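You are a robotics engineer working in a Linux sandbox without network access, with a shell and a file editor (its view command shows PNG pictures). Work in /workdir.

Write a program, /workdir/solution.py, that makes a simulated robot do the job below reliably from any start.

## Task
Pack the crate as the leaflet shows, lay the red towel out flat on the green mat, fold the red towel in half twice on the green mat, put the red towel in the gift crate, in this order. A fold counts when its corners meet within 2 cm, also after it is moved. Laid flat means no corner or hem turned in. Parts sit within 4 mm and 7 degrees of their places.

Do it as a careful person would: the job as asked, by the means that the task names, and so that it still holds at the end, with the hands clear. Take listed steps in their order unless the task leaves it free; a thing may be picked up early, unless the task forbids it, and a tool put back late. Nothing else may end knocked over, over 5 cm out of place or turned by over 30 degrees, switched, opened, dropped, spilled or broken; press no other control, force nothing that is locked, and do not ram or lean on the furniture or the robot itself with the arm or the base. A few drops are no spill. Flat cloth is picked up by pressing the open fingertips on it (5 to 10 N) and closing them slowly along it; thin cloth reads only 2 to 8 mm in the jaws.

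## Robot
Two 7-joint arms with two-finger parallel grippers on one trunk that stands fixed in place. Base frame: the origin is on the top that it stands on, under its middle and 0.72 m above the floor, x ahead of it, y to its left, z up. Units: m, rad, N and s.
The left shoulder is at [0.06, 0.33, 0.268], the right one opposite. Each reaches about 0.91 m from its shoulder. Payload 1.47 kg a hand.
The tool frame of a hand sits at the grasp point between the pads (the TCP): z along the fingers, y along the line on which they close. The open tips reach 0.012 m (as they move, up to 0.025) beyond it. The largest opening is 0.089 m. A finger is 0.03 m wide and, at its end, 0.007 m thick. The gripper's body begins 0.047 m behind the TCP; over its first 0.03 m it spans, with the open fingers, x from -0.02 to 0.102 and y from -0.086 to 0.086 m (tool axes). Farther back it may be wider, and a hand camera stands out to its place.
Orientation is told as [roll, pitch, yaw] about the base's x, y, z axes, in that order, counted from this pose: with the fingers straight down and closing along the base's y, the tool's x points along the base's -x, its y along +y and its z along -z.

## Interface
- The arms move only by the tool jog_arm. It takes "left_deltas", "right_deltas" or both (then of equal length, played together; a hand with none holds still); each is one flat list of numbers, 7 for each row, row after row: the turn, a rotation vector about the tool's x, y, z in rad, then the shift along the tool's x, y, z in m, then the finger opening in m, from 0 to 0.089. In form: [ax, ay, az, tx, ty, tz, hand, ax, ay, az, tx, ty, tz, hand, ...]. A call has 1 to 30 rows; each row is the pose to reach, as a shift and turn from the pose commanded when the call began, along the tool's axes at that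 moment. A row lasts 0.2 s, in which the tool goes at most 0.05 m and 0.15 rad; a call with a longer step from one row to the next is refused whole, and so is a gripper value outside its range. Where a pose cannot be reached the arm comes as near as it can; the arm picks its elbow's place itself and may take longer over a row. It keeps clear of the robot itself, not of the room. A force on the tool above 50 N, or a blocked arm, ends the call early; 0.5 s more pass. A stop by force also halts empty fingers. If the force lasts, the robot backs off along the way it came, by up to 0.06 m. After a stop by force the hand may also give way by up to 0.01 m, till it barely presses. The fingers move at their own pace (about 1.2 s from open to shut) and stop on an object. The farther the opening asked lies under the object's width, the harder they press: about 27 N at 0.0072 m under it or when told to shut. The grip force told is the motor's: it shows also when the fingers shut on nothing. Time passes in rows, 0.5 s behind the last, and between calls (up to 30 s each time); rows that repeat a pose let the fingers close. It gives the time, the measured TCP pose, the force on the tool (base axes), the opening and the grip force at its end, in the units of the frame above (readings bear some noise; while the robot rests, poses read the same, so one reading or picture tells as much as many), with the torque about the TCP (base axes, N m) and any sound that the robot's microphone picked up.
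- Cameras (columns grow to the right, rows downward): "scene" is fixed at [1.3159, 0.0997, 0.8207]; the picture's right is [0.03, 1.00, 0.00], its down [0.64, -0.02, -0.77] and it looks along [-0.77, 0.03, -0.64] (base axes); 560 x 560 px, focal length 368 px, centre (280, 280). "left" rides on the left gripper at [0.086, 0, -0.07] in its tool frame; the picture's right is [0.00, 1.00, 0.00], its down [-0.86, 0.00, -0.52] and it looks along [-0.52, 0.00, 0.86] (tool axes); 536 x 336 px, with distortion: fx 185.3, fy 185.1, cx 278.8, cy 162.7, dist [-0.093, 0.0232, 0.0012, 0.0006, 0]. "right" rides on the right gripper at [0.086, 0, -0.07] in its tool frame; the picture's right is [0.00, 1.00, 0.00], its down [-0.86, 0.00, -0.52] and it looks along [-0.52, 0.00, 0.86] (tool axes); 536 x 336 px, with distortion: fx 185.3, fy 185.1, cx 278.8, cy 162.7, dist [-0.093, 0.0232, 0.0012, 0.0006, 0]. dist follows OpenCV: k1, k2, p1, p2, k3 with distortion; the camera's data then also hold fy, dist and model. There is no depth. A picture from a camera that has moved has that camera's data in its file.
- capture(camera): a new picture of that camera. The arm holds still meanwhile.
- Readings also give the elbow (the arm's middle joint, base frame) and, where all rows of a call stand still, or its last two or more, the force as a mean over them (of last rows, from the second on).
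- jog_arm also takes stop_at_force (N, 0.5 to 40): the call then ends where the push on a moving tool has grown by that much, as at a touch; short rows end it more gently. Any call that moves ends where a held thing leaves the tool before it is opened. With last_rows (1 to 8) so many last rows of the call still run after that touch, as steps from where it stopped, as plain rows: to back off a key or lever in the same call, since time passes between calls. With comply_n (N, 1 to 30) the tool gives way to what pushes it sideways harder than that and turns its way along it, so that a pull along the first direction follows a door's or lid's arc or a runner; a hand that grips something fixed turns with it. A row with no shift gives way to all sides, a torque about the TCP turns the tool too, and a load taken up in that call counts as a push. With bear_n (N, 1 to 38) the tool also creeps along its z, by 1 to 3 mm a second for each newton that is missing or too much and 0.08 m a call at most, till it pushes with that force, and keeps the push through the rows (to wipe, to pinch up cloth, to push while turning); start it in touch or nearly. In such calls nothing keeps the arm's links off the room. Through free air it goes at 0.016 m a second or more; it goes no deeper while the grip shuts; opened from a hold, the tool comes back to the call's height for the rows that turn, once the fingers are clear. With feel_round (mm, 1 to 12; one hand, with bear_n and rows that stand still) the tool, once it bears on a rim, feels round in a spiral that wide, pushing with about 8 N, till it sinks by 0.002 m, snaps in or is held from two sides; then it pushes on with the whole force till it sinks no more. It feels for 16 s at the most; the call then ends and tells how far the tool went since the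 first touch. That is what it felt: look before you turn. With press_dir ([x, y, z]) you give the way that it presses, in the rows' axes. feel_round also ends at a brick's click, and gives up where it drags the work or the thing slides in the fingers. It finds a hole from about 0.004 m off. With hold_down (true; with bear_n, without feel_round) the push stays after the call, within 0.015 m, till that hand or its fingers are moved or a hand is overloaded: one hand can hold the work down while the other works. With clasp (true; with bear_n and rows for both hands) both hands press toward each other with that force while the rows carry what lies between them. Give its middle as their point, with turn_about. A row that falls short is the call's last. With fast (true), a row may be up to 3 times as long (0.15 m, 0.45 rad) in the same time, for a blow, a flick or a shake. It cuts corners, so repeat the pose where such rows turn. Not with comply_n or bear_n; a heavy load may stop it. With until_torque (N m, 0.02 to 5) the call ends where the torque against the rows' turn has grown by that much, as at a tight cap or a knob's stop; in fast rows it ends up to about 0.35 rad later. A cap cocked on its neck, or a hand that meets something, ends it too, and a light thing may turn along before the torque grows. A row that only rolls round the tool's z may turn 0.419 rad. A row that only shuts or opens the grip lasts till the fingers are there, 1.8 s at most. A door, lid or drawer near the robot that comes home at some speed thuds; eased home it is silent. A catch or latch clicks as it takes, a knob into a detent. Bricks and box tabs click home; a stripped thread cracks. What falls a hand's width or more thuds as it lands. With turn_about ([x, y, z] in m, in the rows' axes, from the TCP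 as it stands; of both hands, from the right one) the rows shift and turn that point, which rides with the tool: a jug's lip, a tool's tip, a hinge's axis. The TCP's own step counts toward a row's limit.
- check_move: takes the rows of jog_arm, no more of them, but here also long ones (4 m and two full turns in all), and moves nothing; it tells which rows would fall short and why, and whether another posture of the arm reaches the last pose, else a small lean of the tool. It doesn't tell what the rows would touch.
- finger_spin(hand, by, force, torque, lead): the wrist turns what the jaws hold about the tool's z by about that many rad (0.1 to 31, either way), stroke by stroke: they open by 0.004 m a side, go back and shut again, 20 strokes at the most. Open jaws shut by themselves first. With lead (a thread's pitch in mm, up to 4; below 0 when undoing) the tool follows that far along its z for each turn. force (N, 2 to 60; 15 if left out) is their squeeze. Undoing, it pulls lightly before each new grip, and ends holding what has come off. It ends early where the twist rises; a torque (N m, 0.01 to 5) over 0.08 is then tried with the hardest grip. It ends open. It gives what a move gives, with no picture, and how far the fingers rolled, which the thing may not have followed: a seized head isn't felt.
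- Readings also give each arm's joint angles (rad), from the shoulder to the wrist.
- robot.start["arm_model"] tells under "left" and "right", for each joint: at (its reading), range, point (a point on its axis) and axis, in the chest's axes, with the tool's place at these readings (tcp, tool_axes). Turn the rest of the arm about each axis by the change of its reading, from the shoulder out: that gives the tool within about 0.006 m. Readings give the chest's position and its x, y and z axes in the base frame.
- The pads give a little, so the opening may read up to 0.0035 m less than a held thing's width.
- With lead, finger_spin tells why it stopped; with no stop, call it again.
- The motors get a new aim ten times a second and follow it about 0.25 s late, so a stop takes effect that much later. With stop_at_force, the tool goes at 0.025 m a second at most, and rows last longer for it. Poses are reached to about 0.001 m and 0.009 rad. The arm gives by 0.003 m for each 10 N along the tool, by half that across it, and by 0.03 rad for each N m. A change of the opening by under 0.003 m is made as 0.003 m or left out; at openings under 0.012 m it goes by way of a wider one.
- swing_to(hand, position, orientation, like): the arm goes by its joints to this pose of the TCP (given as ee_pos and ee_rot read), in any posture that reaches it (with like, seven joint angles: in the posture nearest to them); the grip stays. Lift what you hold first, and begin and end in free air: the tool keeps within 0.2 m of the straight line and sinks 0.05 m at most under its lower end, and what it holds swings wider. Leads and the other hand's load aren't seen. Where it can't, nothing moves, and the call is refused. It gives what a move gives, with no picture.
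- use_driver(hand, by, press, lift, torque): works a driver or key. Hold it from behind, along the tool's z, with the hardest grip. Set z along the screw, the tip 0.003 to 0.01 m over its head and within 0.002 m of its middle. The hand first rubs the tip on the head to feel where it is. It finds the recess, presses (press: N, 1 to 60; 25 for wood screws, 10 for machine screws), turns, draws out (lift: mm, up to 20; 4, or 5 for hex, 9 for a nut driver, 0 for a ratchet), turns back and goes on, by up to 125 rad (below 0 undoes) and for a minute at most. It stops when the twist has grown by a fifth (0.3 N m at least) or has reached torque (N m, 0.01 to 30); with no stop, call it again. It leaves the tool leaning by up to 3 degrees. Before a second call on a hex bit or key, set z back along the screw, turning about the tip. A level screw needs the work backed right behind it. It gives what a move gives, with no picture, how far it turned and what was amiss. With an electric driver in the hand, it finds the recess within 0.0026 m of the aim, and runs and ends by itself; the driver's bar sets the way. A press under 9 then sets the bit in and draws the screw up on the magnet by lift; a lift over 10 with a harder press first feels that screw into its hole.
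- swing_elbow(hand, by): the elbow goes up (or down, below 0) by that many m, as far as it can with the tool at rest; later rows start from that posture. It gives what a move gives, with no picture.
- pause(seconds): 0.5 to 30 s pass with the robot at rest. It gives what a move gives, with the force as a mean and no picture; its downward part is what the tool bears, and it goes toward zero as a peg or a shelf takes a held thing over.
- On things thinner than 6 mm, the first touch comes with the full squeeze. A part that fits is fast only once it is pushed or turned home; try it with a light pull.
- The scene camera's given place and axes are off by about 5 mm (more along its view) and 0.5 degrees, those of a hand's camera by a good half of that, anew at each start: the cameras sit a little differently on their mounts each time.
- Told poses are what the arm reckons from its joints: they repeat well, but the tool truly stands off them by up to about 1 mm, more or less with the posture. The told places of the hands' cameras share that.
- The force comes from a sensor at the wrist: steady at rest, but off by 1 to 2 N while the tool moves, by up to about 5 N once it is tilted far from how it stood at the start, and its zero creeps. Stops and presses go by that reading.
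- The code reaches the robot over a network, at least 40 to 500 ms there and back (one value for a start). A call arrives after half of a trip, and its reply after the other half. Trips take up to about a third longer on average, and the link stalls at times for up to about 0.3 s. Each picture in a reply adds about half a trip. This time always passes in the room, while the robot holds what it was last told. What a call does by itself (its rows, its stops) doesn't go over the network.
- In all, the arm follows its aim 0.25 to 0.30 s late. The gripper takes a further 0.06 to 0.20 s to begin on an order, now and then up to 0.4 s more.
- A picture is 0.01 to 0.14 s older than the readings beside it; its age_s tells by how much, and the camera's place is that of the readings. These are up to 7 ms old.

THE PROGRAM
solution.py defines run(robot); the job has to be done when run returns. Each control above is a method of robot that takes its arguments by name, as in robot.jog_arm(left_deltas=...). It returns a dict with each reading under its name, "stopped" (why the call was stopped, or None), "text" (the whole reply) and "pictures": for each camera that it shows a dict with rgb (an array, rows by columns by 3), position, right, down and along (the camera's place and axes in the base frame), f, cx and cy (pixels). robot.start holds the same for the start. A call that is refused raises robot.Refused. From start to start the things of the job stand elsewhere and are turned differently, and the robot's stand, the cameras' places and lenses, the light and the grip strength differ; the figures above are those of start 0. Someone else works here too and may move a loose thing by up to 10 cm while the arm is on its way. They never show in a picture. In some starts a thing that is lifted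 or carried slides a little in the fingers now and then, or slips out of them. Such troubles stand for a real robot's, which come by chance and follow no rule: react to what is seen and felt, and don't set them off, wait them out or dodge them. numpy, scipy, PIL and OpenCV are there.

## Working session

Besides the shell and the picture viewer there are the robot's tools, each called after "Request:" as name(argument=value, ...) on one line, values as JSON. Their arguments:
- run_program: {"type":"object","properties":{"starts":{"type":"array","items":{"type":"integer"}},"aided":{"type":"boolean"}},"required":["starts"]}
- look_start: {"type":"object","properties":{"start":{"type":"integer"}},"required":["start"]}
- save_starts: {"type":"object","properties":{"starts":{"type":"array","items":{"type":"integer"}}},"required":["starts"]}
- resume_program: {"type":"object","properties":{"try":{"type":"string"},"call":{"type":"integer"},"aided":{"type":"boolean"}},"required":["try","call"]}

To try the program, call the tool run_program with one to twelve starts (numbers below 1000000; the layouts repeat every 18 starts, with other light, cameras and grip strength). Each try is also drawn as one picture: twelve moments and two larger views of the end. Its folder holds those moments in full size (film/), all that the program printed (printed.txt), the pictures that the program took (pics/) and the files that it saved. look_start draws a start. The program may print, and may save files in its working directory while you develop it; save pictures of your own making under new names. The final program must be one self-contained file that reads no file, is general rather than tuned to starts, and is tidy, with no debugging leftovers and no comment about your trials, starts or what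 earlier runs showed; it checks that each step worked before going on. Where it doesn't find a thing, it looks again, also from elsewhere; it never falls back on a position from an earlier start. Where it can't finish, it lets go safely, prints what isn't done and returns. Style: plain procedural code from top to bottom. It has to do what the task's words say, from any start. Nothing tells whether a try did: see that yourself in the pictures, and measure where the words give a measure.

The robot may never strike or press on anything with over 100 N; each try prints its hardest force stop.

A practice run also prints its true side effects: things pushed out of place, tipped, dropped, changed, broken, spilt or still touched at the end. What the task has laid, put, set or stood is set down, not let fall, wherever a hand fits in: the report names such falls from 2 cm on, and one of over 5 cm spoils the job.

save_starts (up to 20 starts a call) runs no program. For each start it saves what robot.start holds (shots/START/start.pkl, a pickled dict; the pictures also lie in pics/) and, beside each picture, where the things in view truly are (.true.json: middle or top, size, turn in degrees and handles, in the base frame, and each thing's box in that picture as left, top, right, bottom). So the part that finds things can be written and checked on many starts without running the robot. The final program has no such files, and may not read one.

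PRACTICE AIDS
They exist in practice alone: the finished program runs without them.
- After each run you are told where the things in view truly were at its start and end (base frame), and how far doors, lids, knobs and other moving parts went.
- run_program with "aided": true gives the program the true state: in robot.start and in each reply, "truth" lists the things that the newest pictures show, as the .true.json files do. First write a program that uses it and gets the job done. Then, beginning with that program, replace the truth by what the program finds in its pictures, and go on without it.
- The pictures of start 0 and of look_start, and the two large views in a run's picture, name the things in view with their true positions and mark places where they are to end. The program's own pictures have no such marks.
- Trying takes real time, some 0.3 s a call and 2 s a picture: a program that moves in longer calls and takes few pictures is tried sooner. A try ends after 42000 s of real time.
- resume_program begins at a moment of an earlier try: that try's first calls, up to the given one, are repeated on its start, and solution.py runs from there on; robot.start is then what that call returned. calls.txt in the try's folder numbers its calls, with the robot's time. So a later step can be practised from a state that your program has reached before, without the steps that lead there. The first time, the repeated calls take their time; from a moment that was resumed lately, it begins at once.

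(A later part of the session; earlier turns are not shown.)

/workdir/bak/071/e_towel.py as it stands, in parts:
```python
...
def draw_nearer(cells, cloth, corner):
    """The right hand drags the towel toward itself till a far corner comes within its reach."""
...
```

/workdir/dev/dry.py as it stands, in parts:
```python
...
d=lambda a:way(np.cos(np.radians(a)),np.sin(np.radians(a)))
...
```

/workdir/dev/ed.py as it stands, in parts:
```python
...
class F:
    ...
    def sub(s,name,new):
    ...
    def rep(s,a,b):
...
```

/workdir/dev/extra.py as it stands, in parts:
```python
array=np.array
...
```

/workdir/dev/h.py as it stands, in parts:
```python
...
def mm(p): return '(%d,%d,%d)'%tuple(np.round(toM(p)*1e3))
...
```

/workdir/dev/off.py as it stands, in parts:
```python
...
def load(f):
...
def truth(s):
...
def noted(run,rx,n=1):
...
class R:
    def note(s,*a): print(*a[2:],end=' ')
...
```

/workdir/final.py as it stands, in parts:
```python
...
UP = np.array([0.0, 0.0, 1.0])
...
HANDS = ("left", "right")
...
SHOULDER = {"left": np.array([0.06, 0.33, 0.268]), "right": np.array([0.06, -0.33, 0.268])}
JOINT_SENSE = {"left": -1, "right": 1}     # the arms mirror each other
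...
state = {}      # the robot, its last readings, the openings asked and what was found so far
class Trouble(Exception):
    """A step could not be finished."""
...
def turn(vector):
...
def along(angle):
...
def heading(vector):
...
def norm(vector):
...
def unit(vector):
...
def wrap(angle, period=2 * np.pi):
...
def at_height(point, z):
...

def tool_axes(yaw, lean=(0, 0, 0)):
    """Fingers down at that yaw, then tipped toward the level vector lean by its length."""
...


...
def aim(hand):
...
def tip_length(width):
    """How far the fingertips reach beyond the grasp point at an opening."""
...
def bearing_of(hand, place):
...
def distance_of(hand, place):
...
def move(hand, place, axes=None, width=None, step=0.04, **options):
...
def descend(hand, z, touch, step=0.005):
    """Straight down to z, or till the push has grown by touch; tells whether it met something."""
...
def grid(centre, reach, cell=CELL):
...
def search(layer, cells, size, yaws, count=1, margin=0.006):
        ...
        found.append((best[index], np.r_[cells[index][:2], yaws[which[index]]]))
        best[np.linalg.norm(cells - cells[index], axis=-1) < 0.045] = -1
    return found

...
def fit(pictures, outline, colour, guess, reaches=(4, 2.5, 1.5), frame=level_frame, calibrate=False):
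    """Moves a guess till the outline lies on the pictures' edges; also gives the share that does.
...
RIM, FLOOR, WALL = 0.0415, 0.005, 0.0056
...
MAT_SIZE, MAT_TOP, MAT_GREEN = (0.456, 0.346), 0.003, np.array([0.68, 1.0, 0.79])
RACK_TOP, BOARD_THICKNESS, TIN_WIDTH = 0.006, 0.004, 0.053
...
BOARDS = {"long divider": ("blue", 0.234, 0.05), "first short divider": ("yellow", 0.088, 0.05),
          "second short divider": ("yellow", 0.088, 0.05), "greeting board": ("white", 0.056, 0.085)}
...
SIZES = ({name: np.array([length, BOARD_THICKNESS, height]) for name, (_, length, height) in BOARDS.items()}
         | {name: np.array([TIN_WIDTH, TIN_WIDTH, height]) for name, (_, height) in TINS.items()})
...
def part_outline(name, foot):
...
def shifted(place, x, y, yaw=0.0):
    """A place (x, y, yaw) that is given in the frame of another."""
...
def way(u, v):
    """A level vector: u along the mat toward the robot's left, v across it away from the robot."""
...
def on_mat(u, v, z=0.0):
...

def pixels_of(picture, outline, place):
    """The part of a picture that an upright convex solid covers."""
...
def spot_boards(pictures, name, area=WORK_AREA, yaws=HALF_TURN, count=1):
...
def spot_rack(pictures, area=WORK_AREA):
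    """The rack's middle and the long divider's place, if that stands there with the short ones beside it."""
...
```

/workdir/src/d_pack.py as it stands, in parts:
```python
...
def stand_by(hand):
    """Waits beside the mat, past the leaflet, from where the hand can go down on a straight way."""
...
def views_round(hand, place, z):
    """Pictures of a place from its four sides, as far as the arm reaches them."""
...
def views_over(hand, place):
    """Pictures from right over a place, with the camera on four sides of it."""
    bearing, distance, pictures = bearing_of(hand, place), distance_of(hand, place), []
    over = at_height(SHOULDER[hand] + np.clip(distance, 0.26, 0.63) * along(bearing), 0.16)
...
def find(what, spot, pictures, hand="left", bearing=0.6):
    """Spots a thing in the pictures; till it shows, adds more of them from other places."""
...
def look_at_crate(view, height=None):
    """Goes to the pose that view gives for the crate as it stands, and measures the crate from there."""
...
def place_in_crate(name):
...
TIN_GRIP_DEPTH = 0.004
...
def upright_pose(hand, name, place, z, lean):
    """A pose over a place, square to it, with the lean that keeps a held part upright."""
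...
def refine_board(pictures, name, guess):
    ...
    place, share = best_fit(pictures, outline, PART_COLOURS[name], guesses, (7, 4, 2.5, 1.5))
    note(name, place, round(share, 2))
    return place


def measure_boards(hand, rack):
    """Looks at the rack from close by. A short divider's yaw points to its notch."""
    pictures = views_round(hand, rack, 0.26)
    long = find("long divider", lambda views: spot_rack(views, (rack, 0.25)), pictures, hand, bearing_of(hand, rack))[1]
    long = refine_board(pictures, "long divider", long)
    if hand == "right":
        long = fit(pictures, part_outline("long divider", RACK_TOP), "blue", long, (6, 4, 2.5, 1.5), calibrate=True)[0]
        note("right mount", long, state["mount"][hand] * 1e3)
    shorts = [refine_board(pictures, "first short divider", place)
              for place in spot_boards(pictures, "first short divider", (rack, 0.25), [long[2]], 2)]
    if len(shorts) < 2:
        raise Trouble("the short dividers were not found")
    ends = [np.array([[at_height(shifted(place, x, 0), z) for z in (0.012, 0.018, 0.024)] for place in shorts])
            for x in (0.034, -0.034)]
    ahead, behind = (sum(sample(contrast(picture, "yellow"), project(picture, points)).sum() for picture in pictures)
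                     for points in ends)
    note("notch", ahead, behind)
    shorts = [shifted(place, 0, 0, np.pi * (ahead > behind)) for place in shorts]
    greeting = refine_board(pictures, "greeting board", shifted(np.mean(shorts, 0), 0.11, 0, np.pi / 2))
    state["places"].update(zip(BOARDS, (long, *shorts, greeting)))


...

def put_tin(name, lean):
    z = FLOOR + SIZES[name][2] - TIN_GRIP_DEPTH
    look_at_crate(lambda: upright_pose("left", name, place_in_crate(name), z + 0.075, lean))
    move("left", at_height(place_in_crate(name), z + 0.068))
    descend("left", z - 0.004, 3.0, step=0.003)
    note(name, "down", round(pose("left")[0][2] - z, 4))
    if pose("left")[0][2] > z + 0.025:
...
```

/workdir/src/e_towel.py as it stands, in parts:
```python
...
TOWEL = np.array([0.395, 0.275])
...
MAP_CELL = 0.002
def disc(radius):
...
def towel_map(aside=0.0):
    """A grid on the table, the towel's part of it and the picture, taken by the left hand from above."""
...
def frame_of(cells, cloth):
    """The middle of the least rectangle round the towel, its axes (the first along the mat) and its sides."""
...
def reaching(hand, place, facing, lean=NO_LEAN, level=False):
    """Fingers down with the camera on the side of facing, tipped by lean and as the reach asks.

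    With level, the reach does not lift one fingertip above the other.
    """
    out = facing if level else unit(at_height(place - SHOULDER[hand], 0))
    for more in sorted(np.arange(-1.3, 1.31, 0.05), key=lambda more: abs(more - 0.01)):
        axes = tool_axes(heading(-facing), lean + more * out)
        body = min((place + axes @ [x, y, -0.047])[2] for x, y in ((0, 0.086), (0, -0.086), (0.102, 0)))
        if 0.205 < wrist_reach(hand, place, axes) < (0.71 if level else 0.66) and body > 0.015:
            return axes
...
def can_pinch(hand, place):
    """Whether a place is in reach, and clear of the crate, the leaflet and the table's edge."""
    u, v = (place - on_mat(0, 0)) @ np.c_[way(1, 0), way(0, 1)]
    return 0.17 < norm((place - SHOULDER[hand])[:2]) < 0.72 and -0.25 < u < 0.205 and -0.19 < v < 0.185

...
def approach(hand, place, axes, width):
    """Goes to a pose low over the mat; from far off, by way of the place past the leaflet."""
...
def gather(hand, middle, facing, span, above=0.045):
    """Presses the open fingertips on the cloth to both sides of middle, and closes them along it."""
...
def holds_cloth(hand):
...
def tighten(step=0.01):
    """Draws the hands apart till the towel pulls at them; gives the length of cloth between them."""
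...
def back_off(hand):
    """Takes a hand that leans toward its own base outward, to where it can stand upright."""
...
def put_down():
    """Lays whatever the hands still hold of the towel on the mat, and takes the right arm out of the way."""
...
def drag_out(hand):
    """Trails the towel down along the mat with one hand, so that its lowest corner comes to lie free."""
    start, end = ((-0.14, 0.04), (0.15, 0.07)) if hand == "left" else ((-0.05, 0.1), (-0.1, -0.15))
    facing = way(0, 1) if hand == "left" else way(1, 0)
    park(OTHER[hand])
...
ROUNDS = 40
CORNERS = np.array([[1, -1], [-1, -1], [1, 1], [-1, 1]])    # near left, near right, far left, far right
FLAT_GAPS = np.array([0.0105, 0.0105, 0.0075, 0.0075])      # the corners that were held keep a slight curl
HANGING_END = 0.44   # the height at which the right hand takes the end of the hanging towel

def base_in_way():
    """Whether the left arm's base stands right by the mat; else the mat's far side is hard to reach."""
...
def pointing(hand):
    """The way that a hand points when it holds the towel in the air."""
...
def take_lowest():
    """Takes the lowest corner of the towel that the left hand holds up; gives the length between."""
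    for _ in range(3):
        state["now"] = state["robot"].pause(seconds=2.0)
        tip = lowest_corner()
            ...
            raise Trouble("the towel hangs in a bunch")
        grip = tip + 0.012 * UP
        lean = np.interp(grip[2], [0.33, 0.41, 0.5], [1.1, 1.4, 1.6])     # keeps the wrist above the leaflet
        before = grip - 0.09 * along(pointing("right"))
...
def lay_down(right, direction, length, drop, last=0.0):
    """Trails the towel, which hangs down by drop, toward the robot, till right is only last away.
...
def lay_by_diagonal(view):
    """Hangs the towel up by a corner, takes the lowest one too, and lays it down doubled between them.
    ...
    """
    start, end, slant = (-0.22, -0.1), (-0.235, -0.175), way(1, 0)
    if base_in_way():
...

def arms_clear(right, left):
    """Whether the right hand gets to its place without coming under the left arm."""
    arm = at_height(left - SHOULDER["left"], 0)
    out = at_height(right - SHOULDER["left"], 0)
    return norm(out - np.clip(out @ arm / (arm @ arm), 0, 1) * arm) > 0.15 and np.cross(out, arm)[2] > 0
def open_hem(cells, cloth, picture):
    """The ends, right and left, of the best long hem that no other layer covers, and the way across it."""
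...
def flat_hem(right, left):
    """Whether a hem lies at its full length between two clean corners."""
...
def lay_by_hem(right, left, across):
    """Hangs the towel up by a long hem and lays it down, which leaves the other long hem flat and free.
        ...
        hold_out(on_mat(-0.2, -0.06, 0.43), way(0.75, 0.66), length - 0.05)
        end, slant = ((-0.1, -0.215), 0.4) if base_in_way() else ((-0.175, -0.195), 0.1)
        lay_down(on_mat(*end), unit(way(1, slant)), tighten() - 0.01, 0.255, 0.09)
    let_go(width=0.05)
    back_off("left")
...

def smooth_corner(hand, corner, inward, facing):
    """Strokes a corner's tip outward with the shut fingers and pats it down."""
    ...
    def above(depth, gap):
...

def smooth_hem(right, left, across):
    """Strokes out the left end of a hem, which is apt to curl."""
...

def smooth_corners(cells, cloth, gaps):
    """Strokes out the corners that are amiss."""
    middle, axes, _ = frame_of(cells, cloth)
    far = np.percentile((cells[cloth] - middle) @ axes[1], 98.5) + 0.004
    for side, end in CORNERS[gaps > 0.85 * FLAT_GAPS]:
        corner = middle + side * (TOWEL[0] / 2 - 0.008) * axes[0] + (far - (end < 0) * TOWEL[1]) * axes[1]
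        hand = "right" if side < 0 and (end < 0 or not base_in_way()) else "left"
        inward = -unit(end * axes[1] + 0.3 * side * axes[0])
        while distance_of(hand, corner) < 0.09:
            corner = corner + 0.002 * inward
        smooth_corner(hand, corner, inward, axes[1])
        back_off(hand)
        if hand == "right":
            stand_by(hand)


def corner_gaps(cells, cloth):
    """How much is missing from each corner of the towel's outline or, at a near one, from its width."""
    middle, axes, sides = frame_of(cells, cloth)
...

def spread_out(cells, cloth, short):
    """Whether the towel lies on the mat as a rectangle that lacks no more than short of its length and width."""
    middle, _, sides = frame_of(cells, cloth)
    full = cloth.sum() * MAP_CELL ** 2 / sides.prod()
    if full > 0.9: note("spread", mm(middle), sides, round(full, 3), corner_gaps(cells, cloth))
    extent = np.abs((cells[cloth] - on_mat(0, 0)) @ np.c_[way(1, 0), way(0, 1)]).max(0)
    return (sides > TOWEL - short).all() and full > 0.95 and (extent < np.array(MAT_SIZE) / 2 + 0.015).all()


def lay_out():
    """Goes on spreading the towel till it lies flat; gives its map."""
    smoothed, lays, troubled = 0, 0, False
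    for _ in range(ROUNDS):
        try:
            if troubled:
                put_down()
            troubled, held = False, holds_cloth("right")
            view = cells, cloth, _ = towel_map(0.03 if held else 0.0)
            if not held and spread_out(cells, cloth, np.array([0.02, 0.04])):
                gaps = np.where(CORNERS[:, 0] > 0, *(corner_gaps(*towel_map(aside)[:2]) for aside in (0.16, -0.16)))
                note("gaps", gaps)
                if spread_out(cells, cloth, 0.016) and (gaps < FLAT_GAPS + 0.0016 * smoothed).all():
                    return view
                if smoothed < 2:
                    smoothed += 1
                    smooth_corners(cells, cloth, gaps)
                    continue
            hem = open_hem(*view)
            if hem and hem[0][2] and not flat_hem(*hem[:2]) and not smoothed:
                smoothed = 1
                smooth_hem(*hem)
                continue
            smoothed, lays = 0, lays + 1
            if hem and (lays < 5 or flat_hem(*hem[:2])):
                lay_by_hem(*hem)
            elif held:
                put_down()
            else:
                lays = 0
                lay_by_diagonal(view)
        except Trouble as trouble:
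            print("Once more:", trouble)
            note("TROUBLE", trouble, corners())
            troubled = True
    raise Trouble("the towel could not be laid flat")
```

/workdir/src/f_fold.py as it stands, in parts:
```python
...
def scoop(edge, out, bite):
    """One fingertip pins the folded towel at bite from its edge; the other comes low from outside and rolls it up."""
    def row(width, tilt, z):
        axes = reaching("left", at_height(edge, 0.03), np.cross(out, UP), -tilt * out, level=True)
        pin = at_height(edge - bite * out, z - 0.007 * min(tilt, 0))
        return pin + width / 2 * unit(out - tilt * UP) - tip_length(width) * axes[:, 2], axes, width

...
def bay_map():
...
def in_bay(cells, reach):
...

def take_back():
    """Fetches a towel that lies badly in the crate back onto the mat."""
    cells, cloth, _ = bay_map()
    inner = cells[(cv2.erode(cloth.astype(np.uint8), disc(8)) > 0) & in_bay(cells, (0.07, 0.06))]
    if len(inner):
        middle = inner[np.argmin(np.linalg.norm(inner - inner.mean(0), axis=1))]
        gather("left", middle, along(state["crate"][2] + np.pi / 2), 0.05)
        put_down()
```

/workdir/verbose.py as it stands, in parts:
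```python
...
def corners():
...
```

```bash
cd /workdir && sed -n '/^def way/,/^def pixels_of/p' src/c_things.py && python - <<'E'
import sys
sys.path.insert(0,'dev')
from ed import F
with F('a_motion.py') as f:
    f.rep('''def tool_axes(yaw''','''def beside(point, start, end):
    """How far a point lies from the stretch between two others, seen from above."""
    out, stretch = point[:2] - start[:2], end[:2] - start[:2]
    return norm(out - np.clip(out @ unit(stretch), 0, norm(stretch)) * unit(stretch))


def tool_axes(yaw''')
with F('b_vision.py') as f:
    f.rep('''        best[np.linalg.norm(cells - cells[index], axis=-1) < 0.045] = -1
''','''        local = (cells - cells[index]) @ turn(yaws[which[index]] * UP)
        best[(np.abs(local[..., :2]) < (size[0], 0.035)).all(-1)] = -1
''')
with F('c_things.py') as f:
    f.rep('''def pixels_of(''','''def mat_place(points):
    """Where points lie from the mat's middle: along it to the left, and across it away from the robot."""
    return (points - on_mat(0, 0)) @ np.c_[way(1, 0), way(0, 1)]


def pixels_of(''')
with F('d_pack.py') as f:
    f.rep('''    """Pictures from right over a place, with the camera on four sides of it."""
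''','''    """Pictures from over a place, but not from right by the leaflet, with the camera on four sides of it."""
    u, v = mat_place(place)
    place = place + (u < -0.03) * way(0, max(-0.14 - v, 0))
''')
    f.rep('''    note(name, place, round(share, 2))
    return place


def measure_boards''','''    note(name, place, round(share, 2))
    return place, share


def measure_boards''')
    f.sub('measure_boards','''def measure_boards(hand, rack):
    """Looks at the rack from close by.

    A short divider's yaw points to its notch: toward the greeting board, and the long divider's middle.
    """
    def spot_shorts(views):
        guesses = spot_boards(views, "first short divider", (rack, 0.25), [long[2]], 2)
        fits = [refine_board(views, "first short divider", guess) for guess in guesses]
        return [place for place, _ in fits] if sum(share > 0.45 for _, share in fits) == 2 else None

    pictures, bearing = views_round(hand, rack, 0.26), bearing_of(hand, rack)
    long = find("long divider", lambda views: spot_rack(views, (rack, 0.25)), pictures, hand, bearing)[1]
    long = refine_board(pictures, "long divider", long)[0]
    if hand == "right":
        long = fit(pictures, part_outline("long divider", RACK_TOP), "blue", long, (6, 4, 2.5, 1.5), calibrate=True)[0]
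        note("right mount", long, state["mount"][hand] * 1e3)
    shorts = find("pair of short dividers", spot_shorts, pictures, hand, bearing)
    shorts = [shifted(place, 0, 0, np.pi * ((long - place) @ along(place[2]) < 0)) for place in shorts]
    greeting = refine_board(pictures, "greeting board", shifted(np.mean(shorts, 0), 0.11, 0, np.pi / 2))[0]
    state["places"].update(zip(BOARDS, (long, *shorts, greeting)))
''')
    f.rep('''def put_tin(name, lean):
    z = FLOOR + SIZES[name][2] - TIN_GRIP_DEPTH
    look_at_crate(lambda: upright_pose("left", name, place_in_crate(name), z + 0.075, lean))
''','''def put_tin(name, lean):
    """Carries a tin to its cell, as low as the things on the way allow, and sets it in."""
    z = FLOOR + SIZES[name][2] - TIN_GRIP_DEPTH
    high = beside(state["places"]["greeting board"], aim("left")[0], place_in_crate(name)) < 0.09
    look_at_crate(lambda: upright_pose("left", name, place_in_crate(name), z + 0.075, lean), z + 0.08 + 0.025 * high)
''')
with F('e_towel.py') as f:
    f.rep('''    With level, the reach does not lift one fingertip above the other.
    """
    out = facing if level else unit(at_height(place - SHOULDER[hand], 0))
    for more in sorted(np.arange(-1.3, 1.31, 0.05), key=lambda more: abs(more - 0.01)):
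        axes = tool_axes(heading(-facing), lean + more * out)
''','''    With level, the reach does not lift one fingertip above the other. A stretched right arm would sink
    onto the leaflet, so it is stretched only where such a lean does not help.
    """
    out = along(bearing_of(hand, place))
    most = 0.66 if not level else 0.675 if hand == "right" and abs(facing @ out) > 0.3 else 0.71
    for more in sorted(np.arange(-1.3, 1.31, 0.05), key=lambda more: abs(more - 0.01)):
        axes = tool_axes(heading(-facing), lean + more * (facing if level else out))
''')
    f.rep('< (0.71 if level else 0.66) and body','< most and body')
    f.rep('''    u, v = (place - on_mat(0, 0)) @ np.c_[way(1, 0), way(0, 1)]
    return 0.17 < norm((place - SHOULDER[hand])[:2]) < 0.72 and -0.25''','''    (u, v), most = mat_place(place), 0.72 if base_in_way() else 0.75
    return 0.17 < distance_of(hand, place) < most and -0.25''')
    f.rep('''    start, end = ((-0.14, 0.04), (0.15, 0.07)) if hand == "left" else ((-0.05, 0.1), (-0.1, -0.15))
''','''    start, end = (0.12 * JOINT_SENSE[hand], -0.08), (-0.16 * JOINT_SENSE[hand], -0.07)
    if base_in_way():
        start, end = ((-0.14, 0.04), (0.15, 0.07)) if hand == "left" else ((-0.05, 0.1), (-0.1, -0.15))
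''')
    f.rep('''FLAT_GAPS = np.array([0.0105, 0.0105, 0.0075, 0.0075])      # the corners that were held keep a slight curl
''','''FLAT_GAP = 0.011     # what a flat corner may seem to lack; those that were held keep a slight curl
''')
    f.rep('''    for _ in range(3):
        state["now"] = state["robot"].pause(seconds=2.0)''','''    for deeper in (0.0, 0.012, 0.024):
        state["now"] = state["robot"].pause(seconds=2.0)''')
    f.rep('''        grip = tip + 0.012 * UP
''','''        grip = tip + 0.012 * UP + deeper * along(pointing("right"))
''')
    f.rep('(-0.22, -0.1), (-0.235, -0.175), way(1, 0)','(-0.22, -0.07), (-0.22, -0.11), unit(way(1, -0.15))')
    f.sub('arms_clear','''def arms_clear(right, left):
    """Whether the right hand gets to its place without coming under the left arm."""
    return beside(right, SHOULDER["left"], left) > 0.15 and wrap(bearing_of("left", left) - bearing_of("left", right)) > 0
''')
    f.rep('''        end, slant = ((-0.1, -0.215), 0.4) if base_in_way() else ((-0.175, -0.195), 0.1)
        lay_down(on_mat(*end), unit(way(1, slant)), tighten() - 0.01, 0.255, 0.09)
''','''        length, end, slant = tighten() - 0.01, (-0.175, -0.195), 0.0
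        if base_in_way():
            end, slant = (-0.1, -0.215), np.arccos(0.325 / max(length, 0.35))      # keeps the left hand off the crate
        lay_down(on_mat(*end), way(np.cos(slant), np.sin(slant)), length, 0.255, 0.09)
''')
    f.sub('smooth_corner','''def fingertips_on(hand, spot, facing):
    """The pose in which the shut fingers just touch the mat at a spot."""
    axes = reaching(hand, at_height(spot, 0.03), facing)
    lowest = 0.007 * abs(axes[2, 1]) + 0.015 * abs(axes[2, 0])
    return at_height(spot, MAT_TOP + lowest) - tip_length(0) * axes[:, 2], axes


def lift_off(hand):
    move(hand, aim(hand)[0] - 0.06 * aim(hand)[1][:, 2])
    back_off(hand)
    if hand == "right":
        stand_by(hand)
''')
    f.sub('smooth_hem','''def draw_nearer(cells, cloth):
    """Draws each end of the towel that overhangs the mat's far edge back, with the fingertips on its near corner."""
    middle, (out, far), sides = frame_of(cells, cloth)
    for hand, side in zip(HANDS, (1, -1)):
        corner = middle + (side * sides[0] * out + sides[1] * far) / 2
        shift = mat_place(corner)[1] - MAT_SIZE[1] / 2 + 0.005
        if shift > 0.011:
            place, axes = fingertips_on(hand, corner - 0.035 * side * out - (sides[1] - 0.035 + shift) * far, far)
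            approach(hand, place + shift * far + 0.03 * UP, axes, 0.0)
            descend(hand, place[2] - 0.008, 2.0, step=0.002)
            move(hand, aim(hand)[0] - shift * far, step=0.003, bear_n=3.0, press_dir=list(-axes[2]))
            note("drawn", hand, shift, corners())
            lift_off(hand)
''')
    f.sub('smooth_corners','''def smooth_corners(cells, cloth, gaps):
    """Strokes the corners that are amiss outward with the shut fingers, and pats them down."""
    middle, (out, far), _ = frame_of(cells, cloth)
    far_edge = np.percentile((cells[cloth] - middle) @ far, 98.5) + 0.004
    for side, end in CORNERS[gaps > 0.85 * FLAT_GAP]:
        corner = middle + side * (TOWEL[0] / 2 - 0.008) * out + (far_edge - (end < 0) * TOWEL[1]) * far
        hand = "right" if side < 0 and (end < 0 or not base_in_way()) else "left"
        inward = -unit(end * far + 0.3 * side * out)
        while distance_of(hand, corner) < 0.09:
            corner = corner + 0.002 * inward
        place, axes = fingertips_on(hand, corner, far)
        approach(hand, place + 0.13 * inward + 0.06 * UP, axes, 0.0)
        move(hand, place + 0.11 * inward + 0.005 * UP, step=0.015)
        move(hand, place + 0.008 * inward + 0.004 * UP, step=0.01)
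        descend(hand, place[2] - 0.008, 3.0, step=0.001)
        note("smoothed", hand, mm(corner), corners())
        lift_off(hand)
''')
    f.sub('spread_out','''def spread_out(cells, cloth, short):
    """Whether the towel lies as a rectangle that lacks no more than short of its length and width."""
    middle, _, sides = frame_of(cells, cloth)
    full = cloth.sum() * MAP_CELL ** 2 / sides.prod()
    if full > 0.9: note("spread", mm(middle), sides, round(full, 3), corner_gaps(cells, cloth), beyond_mat(cells, cloth))
    return (sides > TOWEL - short).all() and full > 0.95


def beyond_mat(cells, cloth):
    return (np.abs(mat_place(cells[cloth])) - np.array(MAT_SIZE) / 2).max()
''')
    f.sub('lay_out','''def lay_out():
    """Goes on spreading the towel till it lies flat on the mat; gives its map."""
    touched, lays, troubles = 0, 0, []
    for number in range(ROUNDS):
        try:
            if number - 1 in troubles:
                put_down()
            held = holds_cloth("right")
            view = cells, cloth, _ = towel_map(0.03 if held else 0.0)
            spread = not held and spread_out(cells, cloth, np.array([0.02, 0.04]))
            if spread and beyond_mat(cells, cloth) < 0.014 + 0.004 * touched:
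                gaps = np.where(CORNERS[:, 0] > 0, *(corner_gaps(*towel_map(aside)[:2]) for aside in (0.16, -0.16)))
                note("gaps", gaps)
                if spread_out(cells, cloth, 0.016) and gaps.max() < FLAT_GAP + 0.0016 * touched:
                    return view
                if touched < 2:
                    touched += 1
                    smooth_corners(cells, cloth, gaps)
                    continue
            elif spread and beyond_mat(cells, cloth) < 0.05 and touched < 2:
                touched += 1
                draw_nearer(cells, cloth)
                continue
            touched, lays, hem = 0, lays + 1, open_hem(*view)
            if hem and (lays < 5 or flat_hem(*hem[:2])):
                lay_by_hem(*hem)
            elif held:
                put_down()
            else:
                lays = 0
                lay_by_diagonal(view)
        except Trouble as trouble:
            note("TROUBLE", trouble, corners())
            troubles.append(number)
            if len(troubles) > 5:
                raise
            print("Once more:", trouble)
    raise Trouble("the towel could not be laid flat")
''')
with F('f_fold.py') as f:
    f.sub('take_back','''def take_back():
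    """Fetches a towel that lies badly in the crate back onto the mat."""
    for span in (0.05, 0.07, 0.07):
        cells, cloth, _ = bay_map()
        inner = cells[(cv2.erode(cloth.astype(np.uint8), disc(8)) > 0) & in_bay(cells, (0.07, 0.06))]
        if not len(inner):
            return
        middle = inner[np.argmin(np.linalg.norm(inner - inner.mean(0), axis=1))]
        gather("left", middle, along(state["crate"][2] + np.pi / 2), span)
        if holds_cloth("left"):
            drag_out("left")
            return
    raise Trouble("the towel could not be taken out of the crate again")
''')
E
python build.py && python dev/lint.py final.py | grep -v shadows; cat dev/dry.py | head -60; cat dev/off.py | head -40
```

```text
def way(u, v):
    """A level vector: u along the mat toward the robot's left, v across it away from the robot."""
    return u * along(state["mat"][2]) + v * along(state["mat"][2] - np.pi / 2)


def on_mat(u, v, z=0.0):
    return at_height(state["mat"], MAT_TOP + z) + way(u, v)


def pixels_of(picture, outline, place):
2272 lines
DUPLICATES set()
undefined set()
unused {'_', 'run'}
long [1886]
from off import *
import dev.h as H
run=sys.argv[1]; noted(run,'xxx')
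for t,L in truth(int(run[-4:])).items():
    if 'leaf' in t or 'rack' in t or 'towel' in t: print(t,[mm(p) for p in L])
G=lay_out.__globals__
state.update(aim={h:(SHOULDER[h]+[0.4,0,0.05],tool_axes(np.pi)) for h in HANDS},asked={h:0 for h in HANDS},places={},tried=[],now={'stopped':None})
def j(h): state['now'][h+'_joint angles']=[0]*6+[JOINT_SENSE[h]*(np.pi-polar(h,*aim(h))[3])]
for h in HANDS: j(h)
import inspect
def play(paths,**o):
    who=[f.function for f in inspect.stack()[1:-1]][::-1]
    for h,rows in paths.items():
        r=[wrist_reach(h,*x[:2]) for x in rows]; w=[wrist_turn(h,x[0]-WRIST*x[1][:,2],yaw_and_lean(x[1])[0]) for x in rows]
        state['aim'][h]=rows[-1][:2]; j(h)
        if max(r)>0.695 or min(r)<0.2 or max(w)>2.6: print(' ',who,h,mm(rows[-1][0]),'reach %.3f..%.3f turn %.2f lean %.2f'%(min(r),max(r),max(w),norm(yaw_and_lean(rows[-1][1])[1])))
def low():
    state['aim']['right']=hanging_place(0.44),level_hand('right'); return 0.45
G.update(play=play,raise_elbow=lambda h:0,mend_posture=lambda h:0,holds_cloth=lambda h:True,opening=lambda h:0.004,grip_force=lambda h:25,note=lambda *a:0,corners=lambda:0,pose=aim,take_lowest=low,
  take_free_corner=lambda *a:pinch_corner('left',on_mat(0.1,0),way(-1,0)),tighten=lambda *a:norm(held_at('left')-held_at('right'))+0.05,look=lambda h:0,rel=lambda:0,clamp_fold=lambda:gather('left',on_mat(-0.03,0.02),way(0,1),0.028),square_up=lambda f:0,follow_crate=lambda:1)
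state['robot'].pause=lambda **k:state['now']
def T(n,f):
    print(n)
    try: f()
    except Trouble as e: print('  TROUBLE',e,[(x.name,x.lineno) for x in traceback.extract_tb(e.__traceback__)][2:])
import traceback
for a in (0,0.12,0.16,-0.16,-0.1):
    p=viewpoint(on_mat(a,0.035,0.36),heading(way(0,-1)),0.2); print(a,round(wrist_reach('left',*p),3),mm(p[0]),mm(drawn_in('left',*p)[0]))
p=viewpoint(at_height(shifted(state["crate"], 0, BAY_Y), 0.23), heading(way(0, -1)), 0.4); print(wrist_reach('left',*p),mm(p[0]),mm(crate_view()[0]))
T('diag',lambda:lay_by_diagonal(()))
d=lambda a:way(np.cos(np.radians(a)),np.sin(np.radians(a)))
if not base_in_way():
  T('hem1',lambda:lay_by_hem((on_mat(-0.235,-0.175),d(22),None),(on_mat(0.08,0.05),d(260),0.1),d(-55)))
  T('hem2',lambda:lay_by_hem((on_mat(-0.115,0.05),d(280),0.1),(on_mat(0.2,-0.17),d(160),0.2),d(235)))
  T('flat',lambda:lay_by_hem((on_mat(-0.21,0.03),d(-40),0.1),(on_mat(0.18,0.07),d(230),0.1),d(275)))
for side,end in CORNERS:
    h="right" if side < 0 and (end < 0 or not base_in_way()) else "left"
    T('smooth',lambda:(smooth_corner(h,on_mat(side*0.19-0.01,0.035+end*0.137),-unit(way(0.3*side,end)),way(0,1)),back_off(h)))
G.update(frame_of=lambda *a:(on_mat(-0.01,0.035),np.array([way(1,0),way(0,1)]),TOWEL),flowers_on=lambda *a:np.zeros((1,3)))
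T('once',lambda:fold_once(0,0,0)); T('again',fold_again); T('stow',stow)
T('dragL',lambda:drag_out('left')); T('dragR',lambda:drag_out('right'))
state['aim']={h:(p,reaching(h,p,f)) for h,p,f in (('left',on_mat(0.1,0,0.2),d(180)),('right',on_mat(-0.2,0,0.2),d(0)))}; T('put',put_down)
import sys; sys.path.insert(0,'/workdir')
from dev.h import *
import json,os
from mont import mont
state.update(mount={h:np.zeros(6) for h in HANDS},gains={h:np.ones(3) for h in HANDS})
def load(f):
    d=json.load(open(f[:-4]+'.json')); d['rgb']=cv2.imread(f)[:,:,::-1]
    p=prepared(d,'left' if 'left' in f else 'right'); p['file']=f; return p
def loadrun(run): return [load(f) for f in sorted(glob.glob(f'/workdir/runs/{run}/pics/*.png')) if 'scene' not in f]
def truth(s):
    T={}
    for f in glob.glob(f'/workdir/shots/{s%18}/pics/*.true.json'):
        for t in json.load(open(f))['things']:
            p=np.array(t.get('centre',t.get('top'))); L=T.setdefault(t['name'],[])
            if not any(np.allclose(p,q) for q in L): L.append(p)
    return T
def overlay(pic,items,sc=2):
    im=cv2.resize(pic['rgb'][:,:,::-1].clip(0,255).astype(np.uint8),None,fx=sc,fy=sc,interpolation=cv2.INTER_CUBIC)
    for outline,frame,colour in items:
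        v,f,q,n,w=find_edges(pic,outline,frame,colour,1.5); uv=project(pic,frame[0]+outline[:,0]@frame[1].T)
        for a,b,o in zip(uv[v],q[v],f[v]):
            cv2.circle(im,tuple(np.round((a+.5)*sc-.5).astype(int).tolist()),1,(255,0,0),-1)
            if o: cv2.circle(im,tuple(np.round((b+.5)*sc-.5).astype(int).tolist()),1,(0,0,255),-1)
    return im
def noted(run,rx,n=1):
    "for each note that matches: (line, call, files of the last n captures)"
    fs=sorted(glob.glob(f'/workdir/runs/{run}/pics/*.png'),key=lambda f:int(os.path.basename(f).split('_')[0]))[3:]; k=0; out=[]
    cal=f'/workdir/dev/cal/{run.split("start")[1]}.pkl'
    cal=f'/workdir/runs/{run}/cal.pkl' if os.path.exists(f'/workdir/runs/{run}/cal.pkl') else cal
    if os.path.exists(cal): state.update(pickle.load(open(cal,'rb')))
    for l in open(f'/workdir/runs/{run}/log.txt'):
        if l[:1].isdigit(): call=int(l.split()[0]); k+=l.split()[1]=='capture'
        elif re.search(rx,l): out.append((l.strip(),call,fs[k-n:k]))
    return out
def bgr(p): return p['rgb'][:,:,::-1].clip(0,255).astype(np.uint8)
class R:
    def note(s,*a): print(*a[2:],end=' ')
state['robot']=R(); state['chance']=np.random.default_rng(0)
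```

```bash
cd /workdir && sed -n 1886p final.py && python - <<'E'
import sys
sys.path.insert(0,'dev')
from ed import F
with F('e_towel.py') as f:
    f.rep('''    return beside(right, SHOULDER["left"], left) > 0.15 and wrap(bearing_of("left", left) - bearing_of("left", right)) > 0
''','''    return beside(right, SHOULDER["left"], left) > 0.15 and bearing_of("left", left) > bearing_of("left", right)
''')
s=open('dev/dry.py').read()
a=s.index('for side,end in CORNERS'); b=s.index("G.update(frame_of")
s=s[:a]+'''cells=grid(on_mat(0,0.035),0.4,MAP_CELL); uv=mat_place(cells)
T('smooth',lambda:smooth_corners(cells,(abs(uv-(-0.01,0.035))<TOWEL/2).all(-1),np.ones(4)))
T('draw',lambda:draw_nearer(cells,(abs(uv-(-0.018,0.055))<TOWEL/2).all(-1)))
'''+s[b:]
s=s.replace("clamp_fold=lambda:gather('left',on_mat(-0.03,0.02),way(0,1),0.028)","clamp_fold=lambda:scoop(on_mat(-0.023,0.025),way(1,0),0.022)").replace("(on_mat(-0.235,-0.175),d(22),None),(on_mat(0.08,0.05)","(on_mat(-0.22,-0.11),d(15),None),(on_mat(0.12,0.07)")
s=s.replace("if not base_in_way():","if base_in_way(): T('hem1',lambda:lay_by_hem((on_mat(-0.125,-0.22),d(70),None),(on_mat(-0.1,0.15),d(300),0.1),d(0)))\nelse:")
open('dev/dry.py','w').write(s)
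E
cd dev; python dry.py 141_start1034 | cut -c1-150; python dry.py 141_start1069 | cut -c1-150
cat > t27.py <<'E'
from off import *
G=lay_out.__globals__
for run in sys.argv[1:]:
    L=noted(run,'^# (found cocoa|long divider)',30); 
    a,b=L[0][1],L[1][1]
    n=sum(1 for l in open(f'/workdir/runs/{run}/log.txt') if l[:1].isdigit() and a<int(l.split()[0])<=b and l.split()[1]=='capture')
    fs=noted(run,'^# long divider',n)[0][2]
    pics=[load(f) for f in fs]; h=pics[0]['hand']
    if h=='right': state['mount']['right']=np.zeros(6)
    T=truth(int(run.split('start')[1]))
    state.update(places={},feet={n:RACK_TOP for n in BOARDS})
    G.update(views_round=lambda *a:pics,look_along=lambda *a:[],note=lambda *a:print(a[-1] if np.ndim(a[-1])==0 else '',end=' '))
    rack=np.r_[(T['long divider'][0][:2]+np.mean(T['short divider'],0)[:2])/2,0]
    try: measure_boards(h,rack)
    except Trouble as e: print(e); continue
    print(run,n,[np.round(p,3).tolist() for p in state['places'].values()][1:],T['greeting board'][0][:2])
E
python t27.py 140_start1033 140_start1051 141_start1033 141_start1051 141_start1069 141_start1034 141_start1026 140_start1013
```

```text
    return beside(right, SHOULDER["left"], left) > 0.15 and wrap(bearing_of("left", left) - bearing_of("left", right)) > 0
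red towel ['(8,-38,24)']
gift crate leaflet ['(-416,-301,130)']
0 0.305 (0,-35,274) (0,-35,274)
0.12 0.273 (120,-35,274) (120,-35,274)
0.16 0.274 (160,-35,274) (160,-35,274)
-0.16 0.403 (-160,-35,274) (-160,-35,274)
-0.1 0.361 (-100,-35,274) (-100,-35,274)
0.2876963354445724 (386,16,129) (386,16,129)
diag
hem1
smooth
  ['T', '<lambda>', 'smooth_corners', 'approach', 'travel'] right (-162,21,85) reach 0.599..0.702 turn 0.24 lean 0.00
  ['T', '<lambda>', 'smooth_corners', 'move'] right (-168,2,30) reach 0.679..0.696 turn 0.24 lean 0.00
draw
once
  ['T', '<lambda>', 'fold_once', 'pinch', 'gather', 'approach', 'travel'] right (-190,35,65) reach 0.598..0.708 turn 1.37 lean 0.00
  ['T', '<lambda>', 'fold_once', 'pinch', 'gather', 'touch_mat', 'descend', 'move'] right (-190,35,35) reach 0.707..0.708 turn 1.37 lean 0.00
  ['T', '<lambda>', 'fold_once', 'pinch', 'gather', 'touch_mat', 'descend', 'move'] right (-190,35,12) reach 0.707..0.707 turn 1.37 lean 0.00
  ['T', '<lambda>', 'fold_once', 'pinch', 'gather'] right (-190,35,12) reach 0.707..0.707 turn 1.37 lean 0.00
  ['T', '<lambda>', 'fold_once', 'pinch', 'gather', 'lift_pinch', 'rise', 'move'] right (-190,35,18) reach 0.707..0.707 turn 1.37 lean 0.00
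  ['T', '<lambda>', 'fold_once', 'pinch', 'gather', 'lift_pinch', 'shut_on_cloth', 'set_fingers'] right (-190,35,18) reach 0.707..0.707 turn 1.37 lean
  ['T', '<lambda>', 'fold_once', 'pinch', 'gather', 'lift_pinch', 'rise', 'move'] right (-190,35,28) reach 0.707..0.707 turn 1.37 lean 0.00
again
stow
dragL
dragR
put
red towel ['(25,-16,24)']
gift crate leaflet ['(-380,-233,133)']
0 0.64 (0,-35,274) (0,-35,274)
0.12 0.598 (120,-35,274) (120,-35,274)
0.16 0.589 (160,-35,274) (160,-35,274)
-0.16 0.723 (-160,-35,274) (-142,-59,274)
-0.1 0.689 (-100,-35,274) (-100,-35,274)
0.5411412523105175 (385,14,129) (385,14,129)
diag
hem1
hem2
flat
smooth
draw
once
again
stow
  ['T', 'stow', '<lambda>', 'scoop'] left (-44,23,19) reach 0.692..0.719 turn 0.58 lean 0.32
  ['T', 'stow', '<lambda>', 'scoop'] left (-47,23,18) reach 0.719..0.721 turn 0.58 lean 0.32
  ['T', 'stow', '<lambda>', 'scoop', 'lift_pinch', 'rise', 'move'] left (-47,23,22) reach 0.721..0.721 turn 0.58 lean 0.32
  ['T', 'stow', '<lambda>', 'scoop', 'lift_pinch', 'shut_on_cloth', 'set_fingers'] left (-47,23,22) reach 0.721..0.721 turn 0.58 lean 0.32
  ['T', 'stow', '<lambda>', 'scoop', 'lift_pinch', 'rise', 'move'] left (-47,23,32) reach 0.721..0.721 turn 0.58 lean 0.32
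  ['T', 'stow', 'carry'] left (90,65,57) reach 0.653..0.710 turn 0.55 lean 0.20
dragL
dragR
put
0.7  0.85 0.9 0.77 140_start1033 3 [[0.582, -0.223, 0.006], [0.582, -0.283, 0.001], [0.692, -0.254, 1.564]] [ 0.69  -0.255]
0.59  0.79 0.9 0.8 140_start1051 3 [[0.579, -0.223, 0.003], [0.58, -0.284, -0.003], [0.689, -0.254, 1.56]] [ 0.69  -0.255]
0.6  0.86 0.87 0.77 141_start1033 3 [[0.582, -0.223, 0.003], [0.582, -0.283, -0.003], [0.691, -0.254, 1.557]] [ 0.69  -0.255]
0.6  0.82 0.9 0.76 141_start1051 3 [[0.579, -0.224, 0.003], [0.58, -0.284, -0.0], [0.689, -0.254, 1.559]] [ 0.69  -0.255]
0.6  0.71 0.73 0.78 141_start1069 3 [[0.58, -0.223, 0.008], [0.58, -0.284, 0.002], [0.69, -0.255, 1.561]] [ 0.69  -0.255]
0.97 0.82 0.85 0.73 141_start1034 2 [[0.429, 0.11, 0.78], [0.471, 0.069, 0.801], [0.527, 0.166, 2.339]] [0.527 0.166]
0.97 0.81 0.83 0.67 141_start1026 2 [[0.428, 0.11, 0.782], [0.47, 0.068, 0.794], [0.527, 0.166, 2.346]] [0.527 0.166]
0.97 0.83 0.86 0.72 140_start1013 2 [[0.428, 0.11, 0.79], [0.47, 0.068, 0.799], [0.527, 0.166, 2.346]] [0.527 0.166]
```

```bash
cd /workdir && python - <<'E'
import sys
sys.path.insert(0,'dev')
from ed import F
with F('f_fold.py') as f:
    f.rep('''    def row(width, tilt, z):
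        axes = reaching("left", at_height(edge, 0.03), np.cross(out, UP), -tilt * out, level=True)
        pin = at_height(edge - bite * out, z - 0.007 * min(tilt, 0))
''','''    far = np.cross(out, UP)
    upright = reaching("left", at_height(edge - 0.12 * out, 0.03), far, level=True)     # leaves reach for the roll

    def row(width, tilt, z):
        pin, axes = at_height(edge - bite * out, z - 0.007 * min(tilt, 0)), turn(-tilt * far) @ upright
''')
E
(cd dev; python dry.py 141_start1069 | cut -c1-150 | tail -6); python build.py && python dev/lint.py final.py | grep -v shadows; mkdir -p bak/148 && cp src/*.py bak/148/; python verbose.py 52
```

```text
once
again
stow
dragL
dragR
put
2274 lines
DUPLICATES set()
undefined set()
unused {'run', '_'}
long []
```

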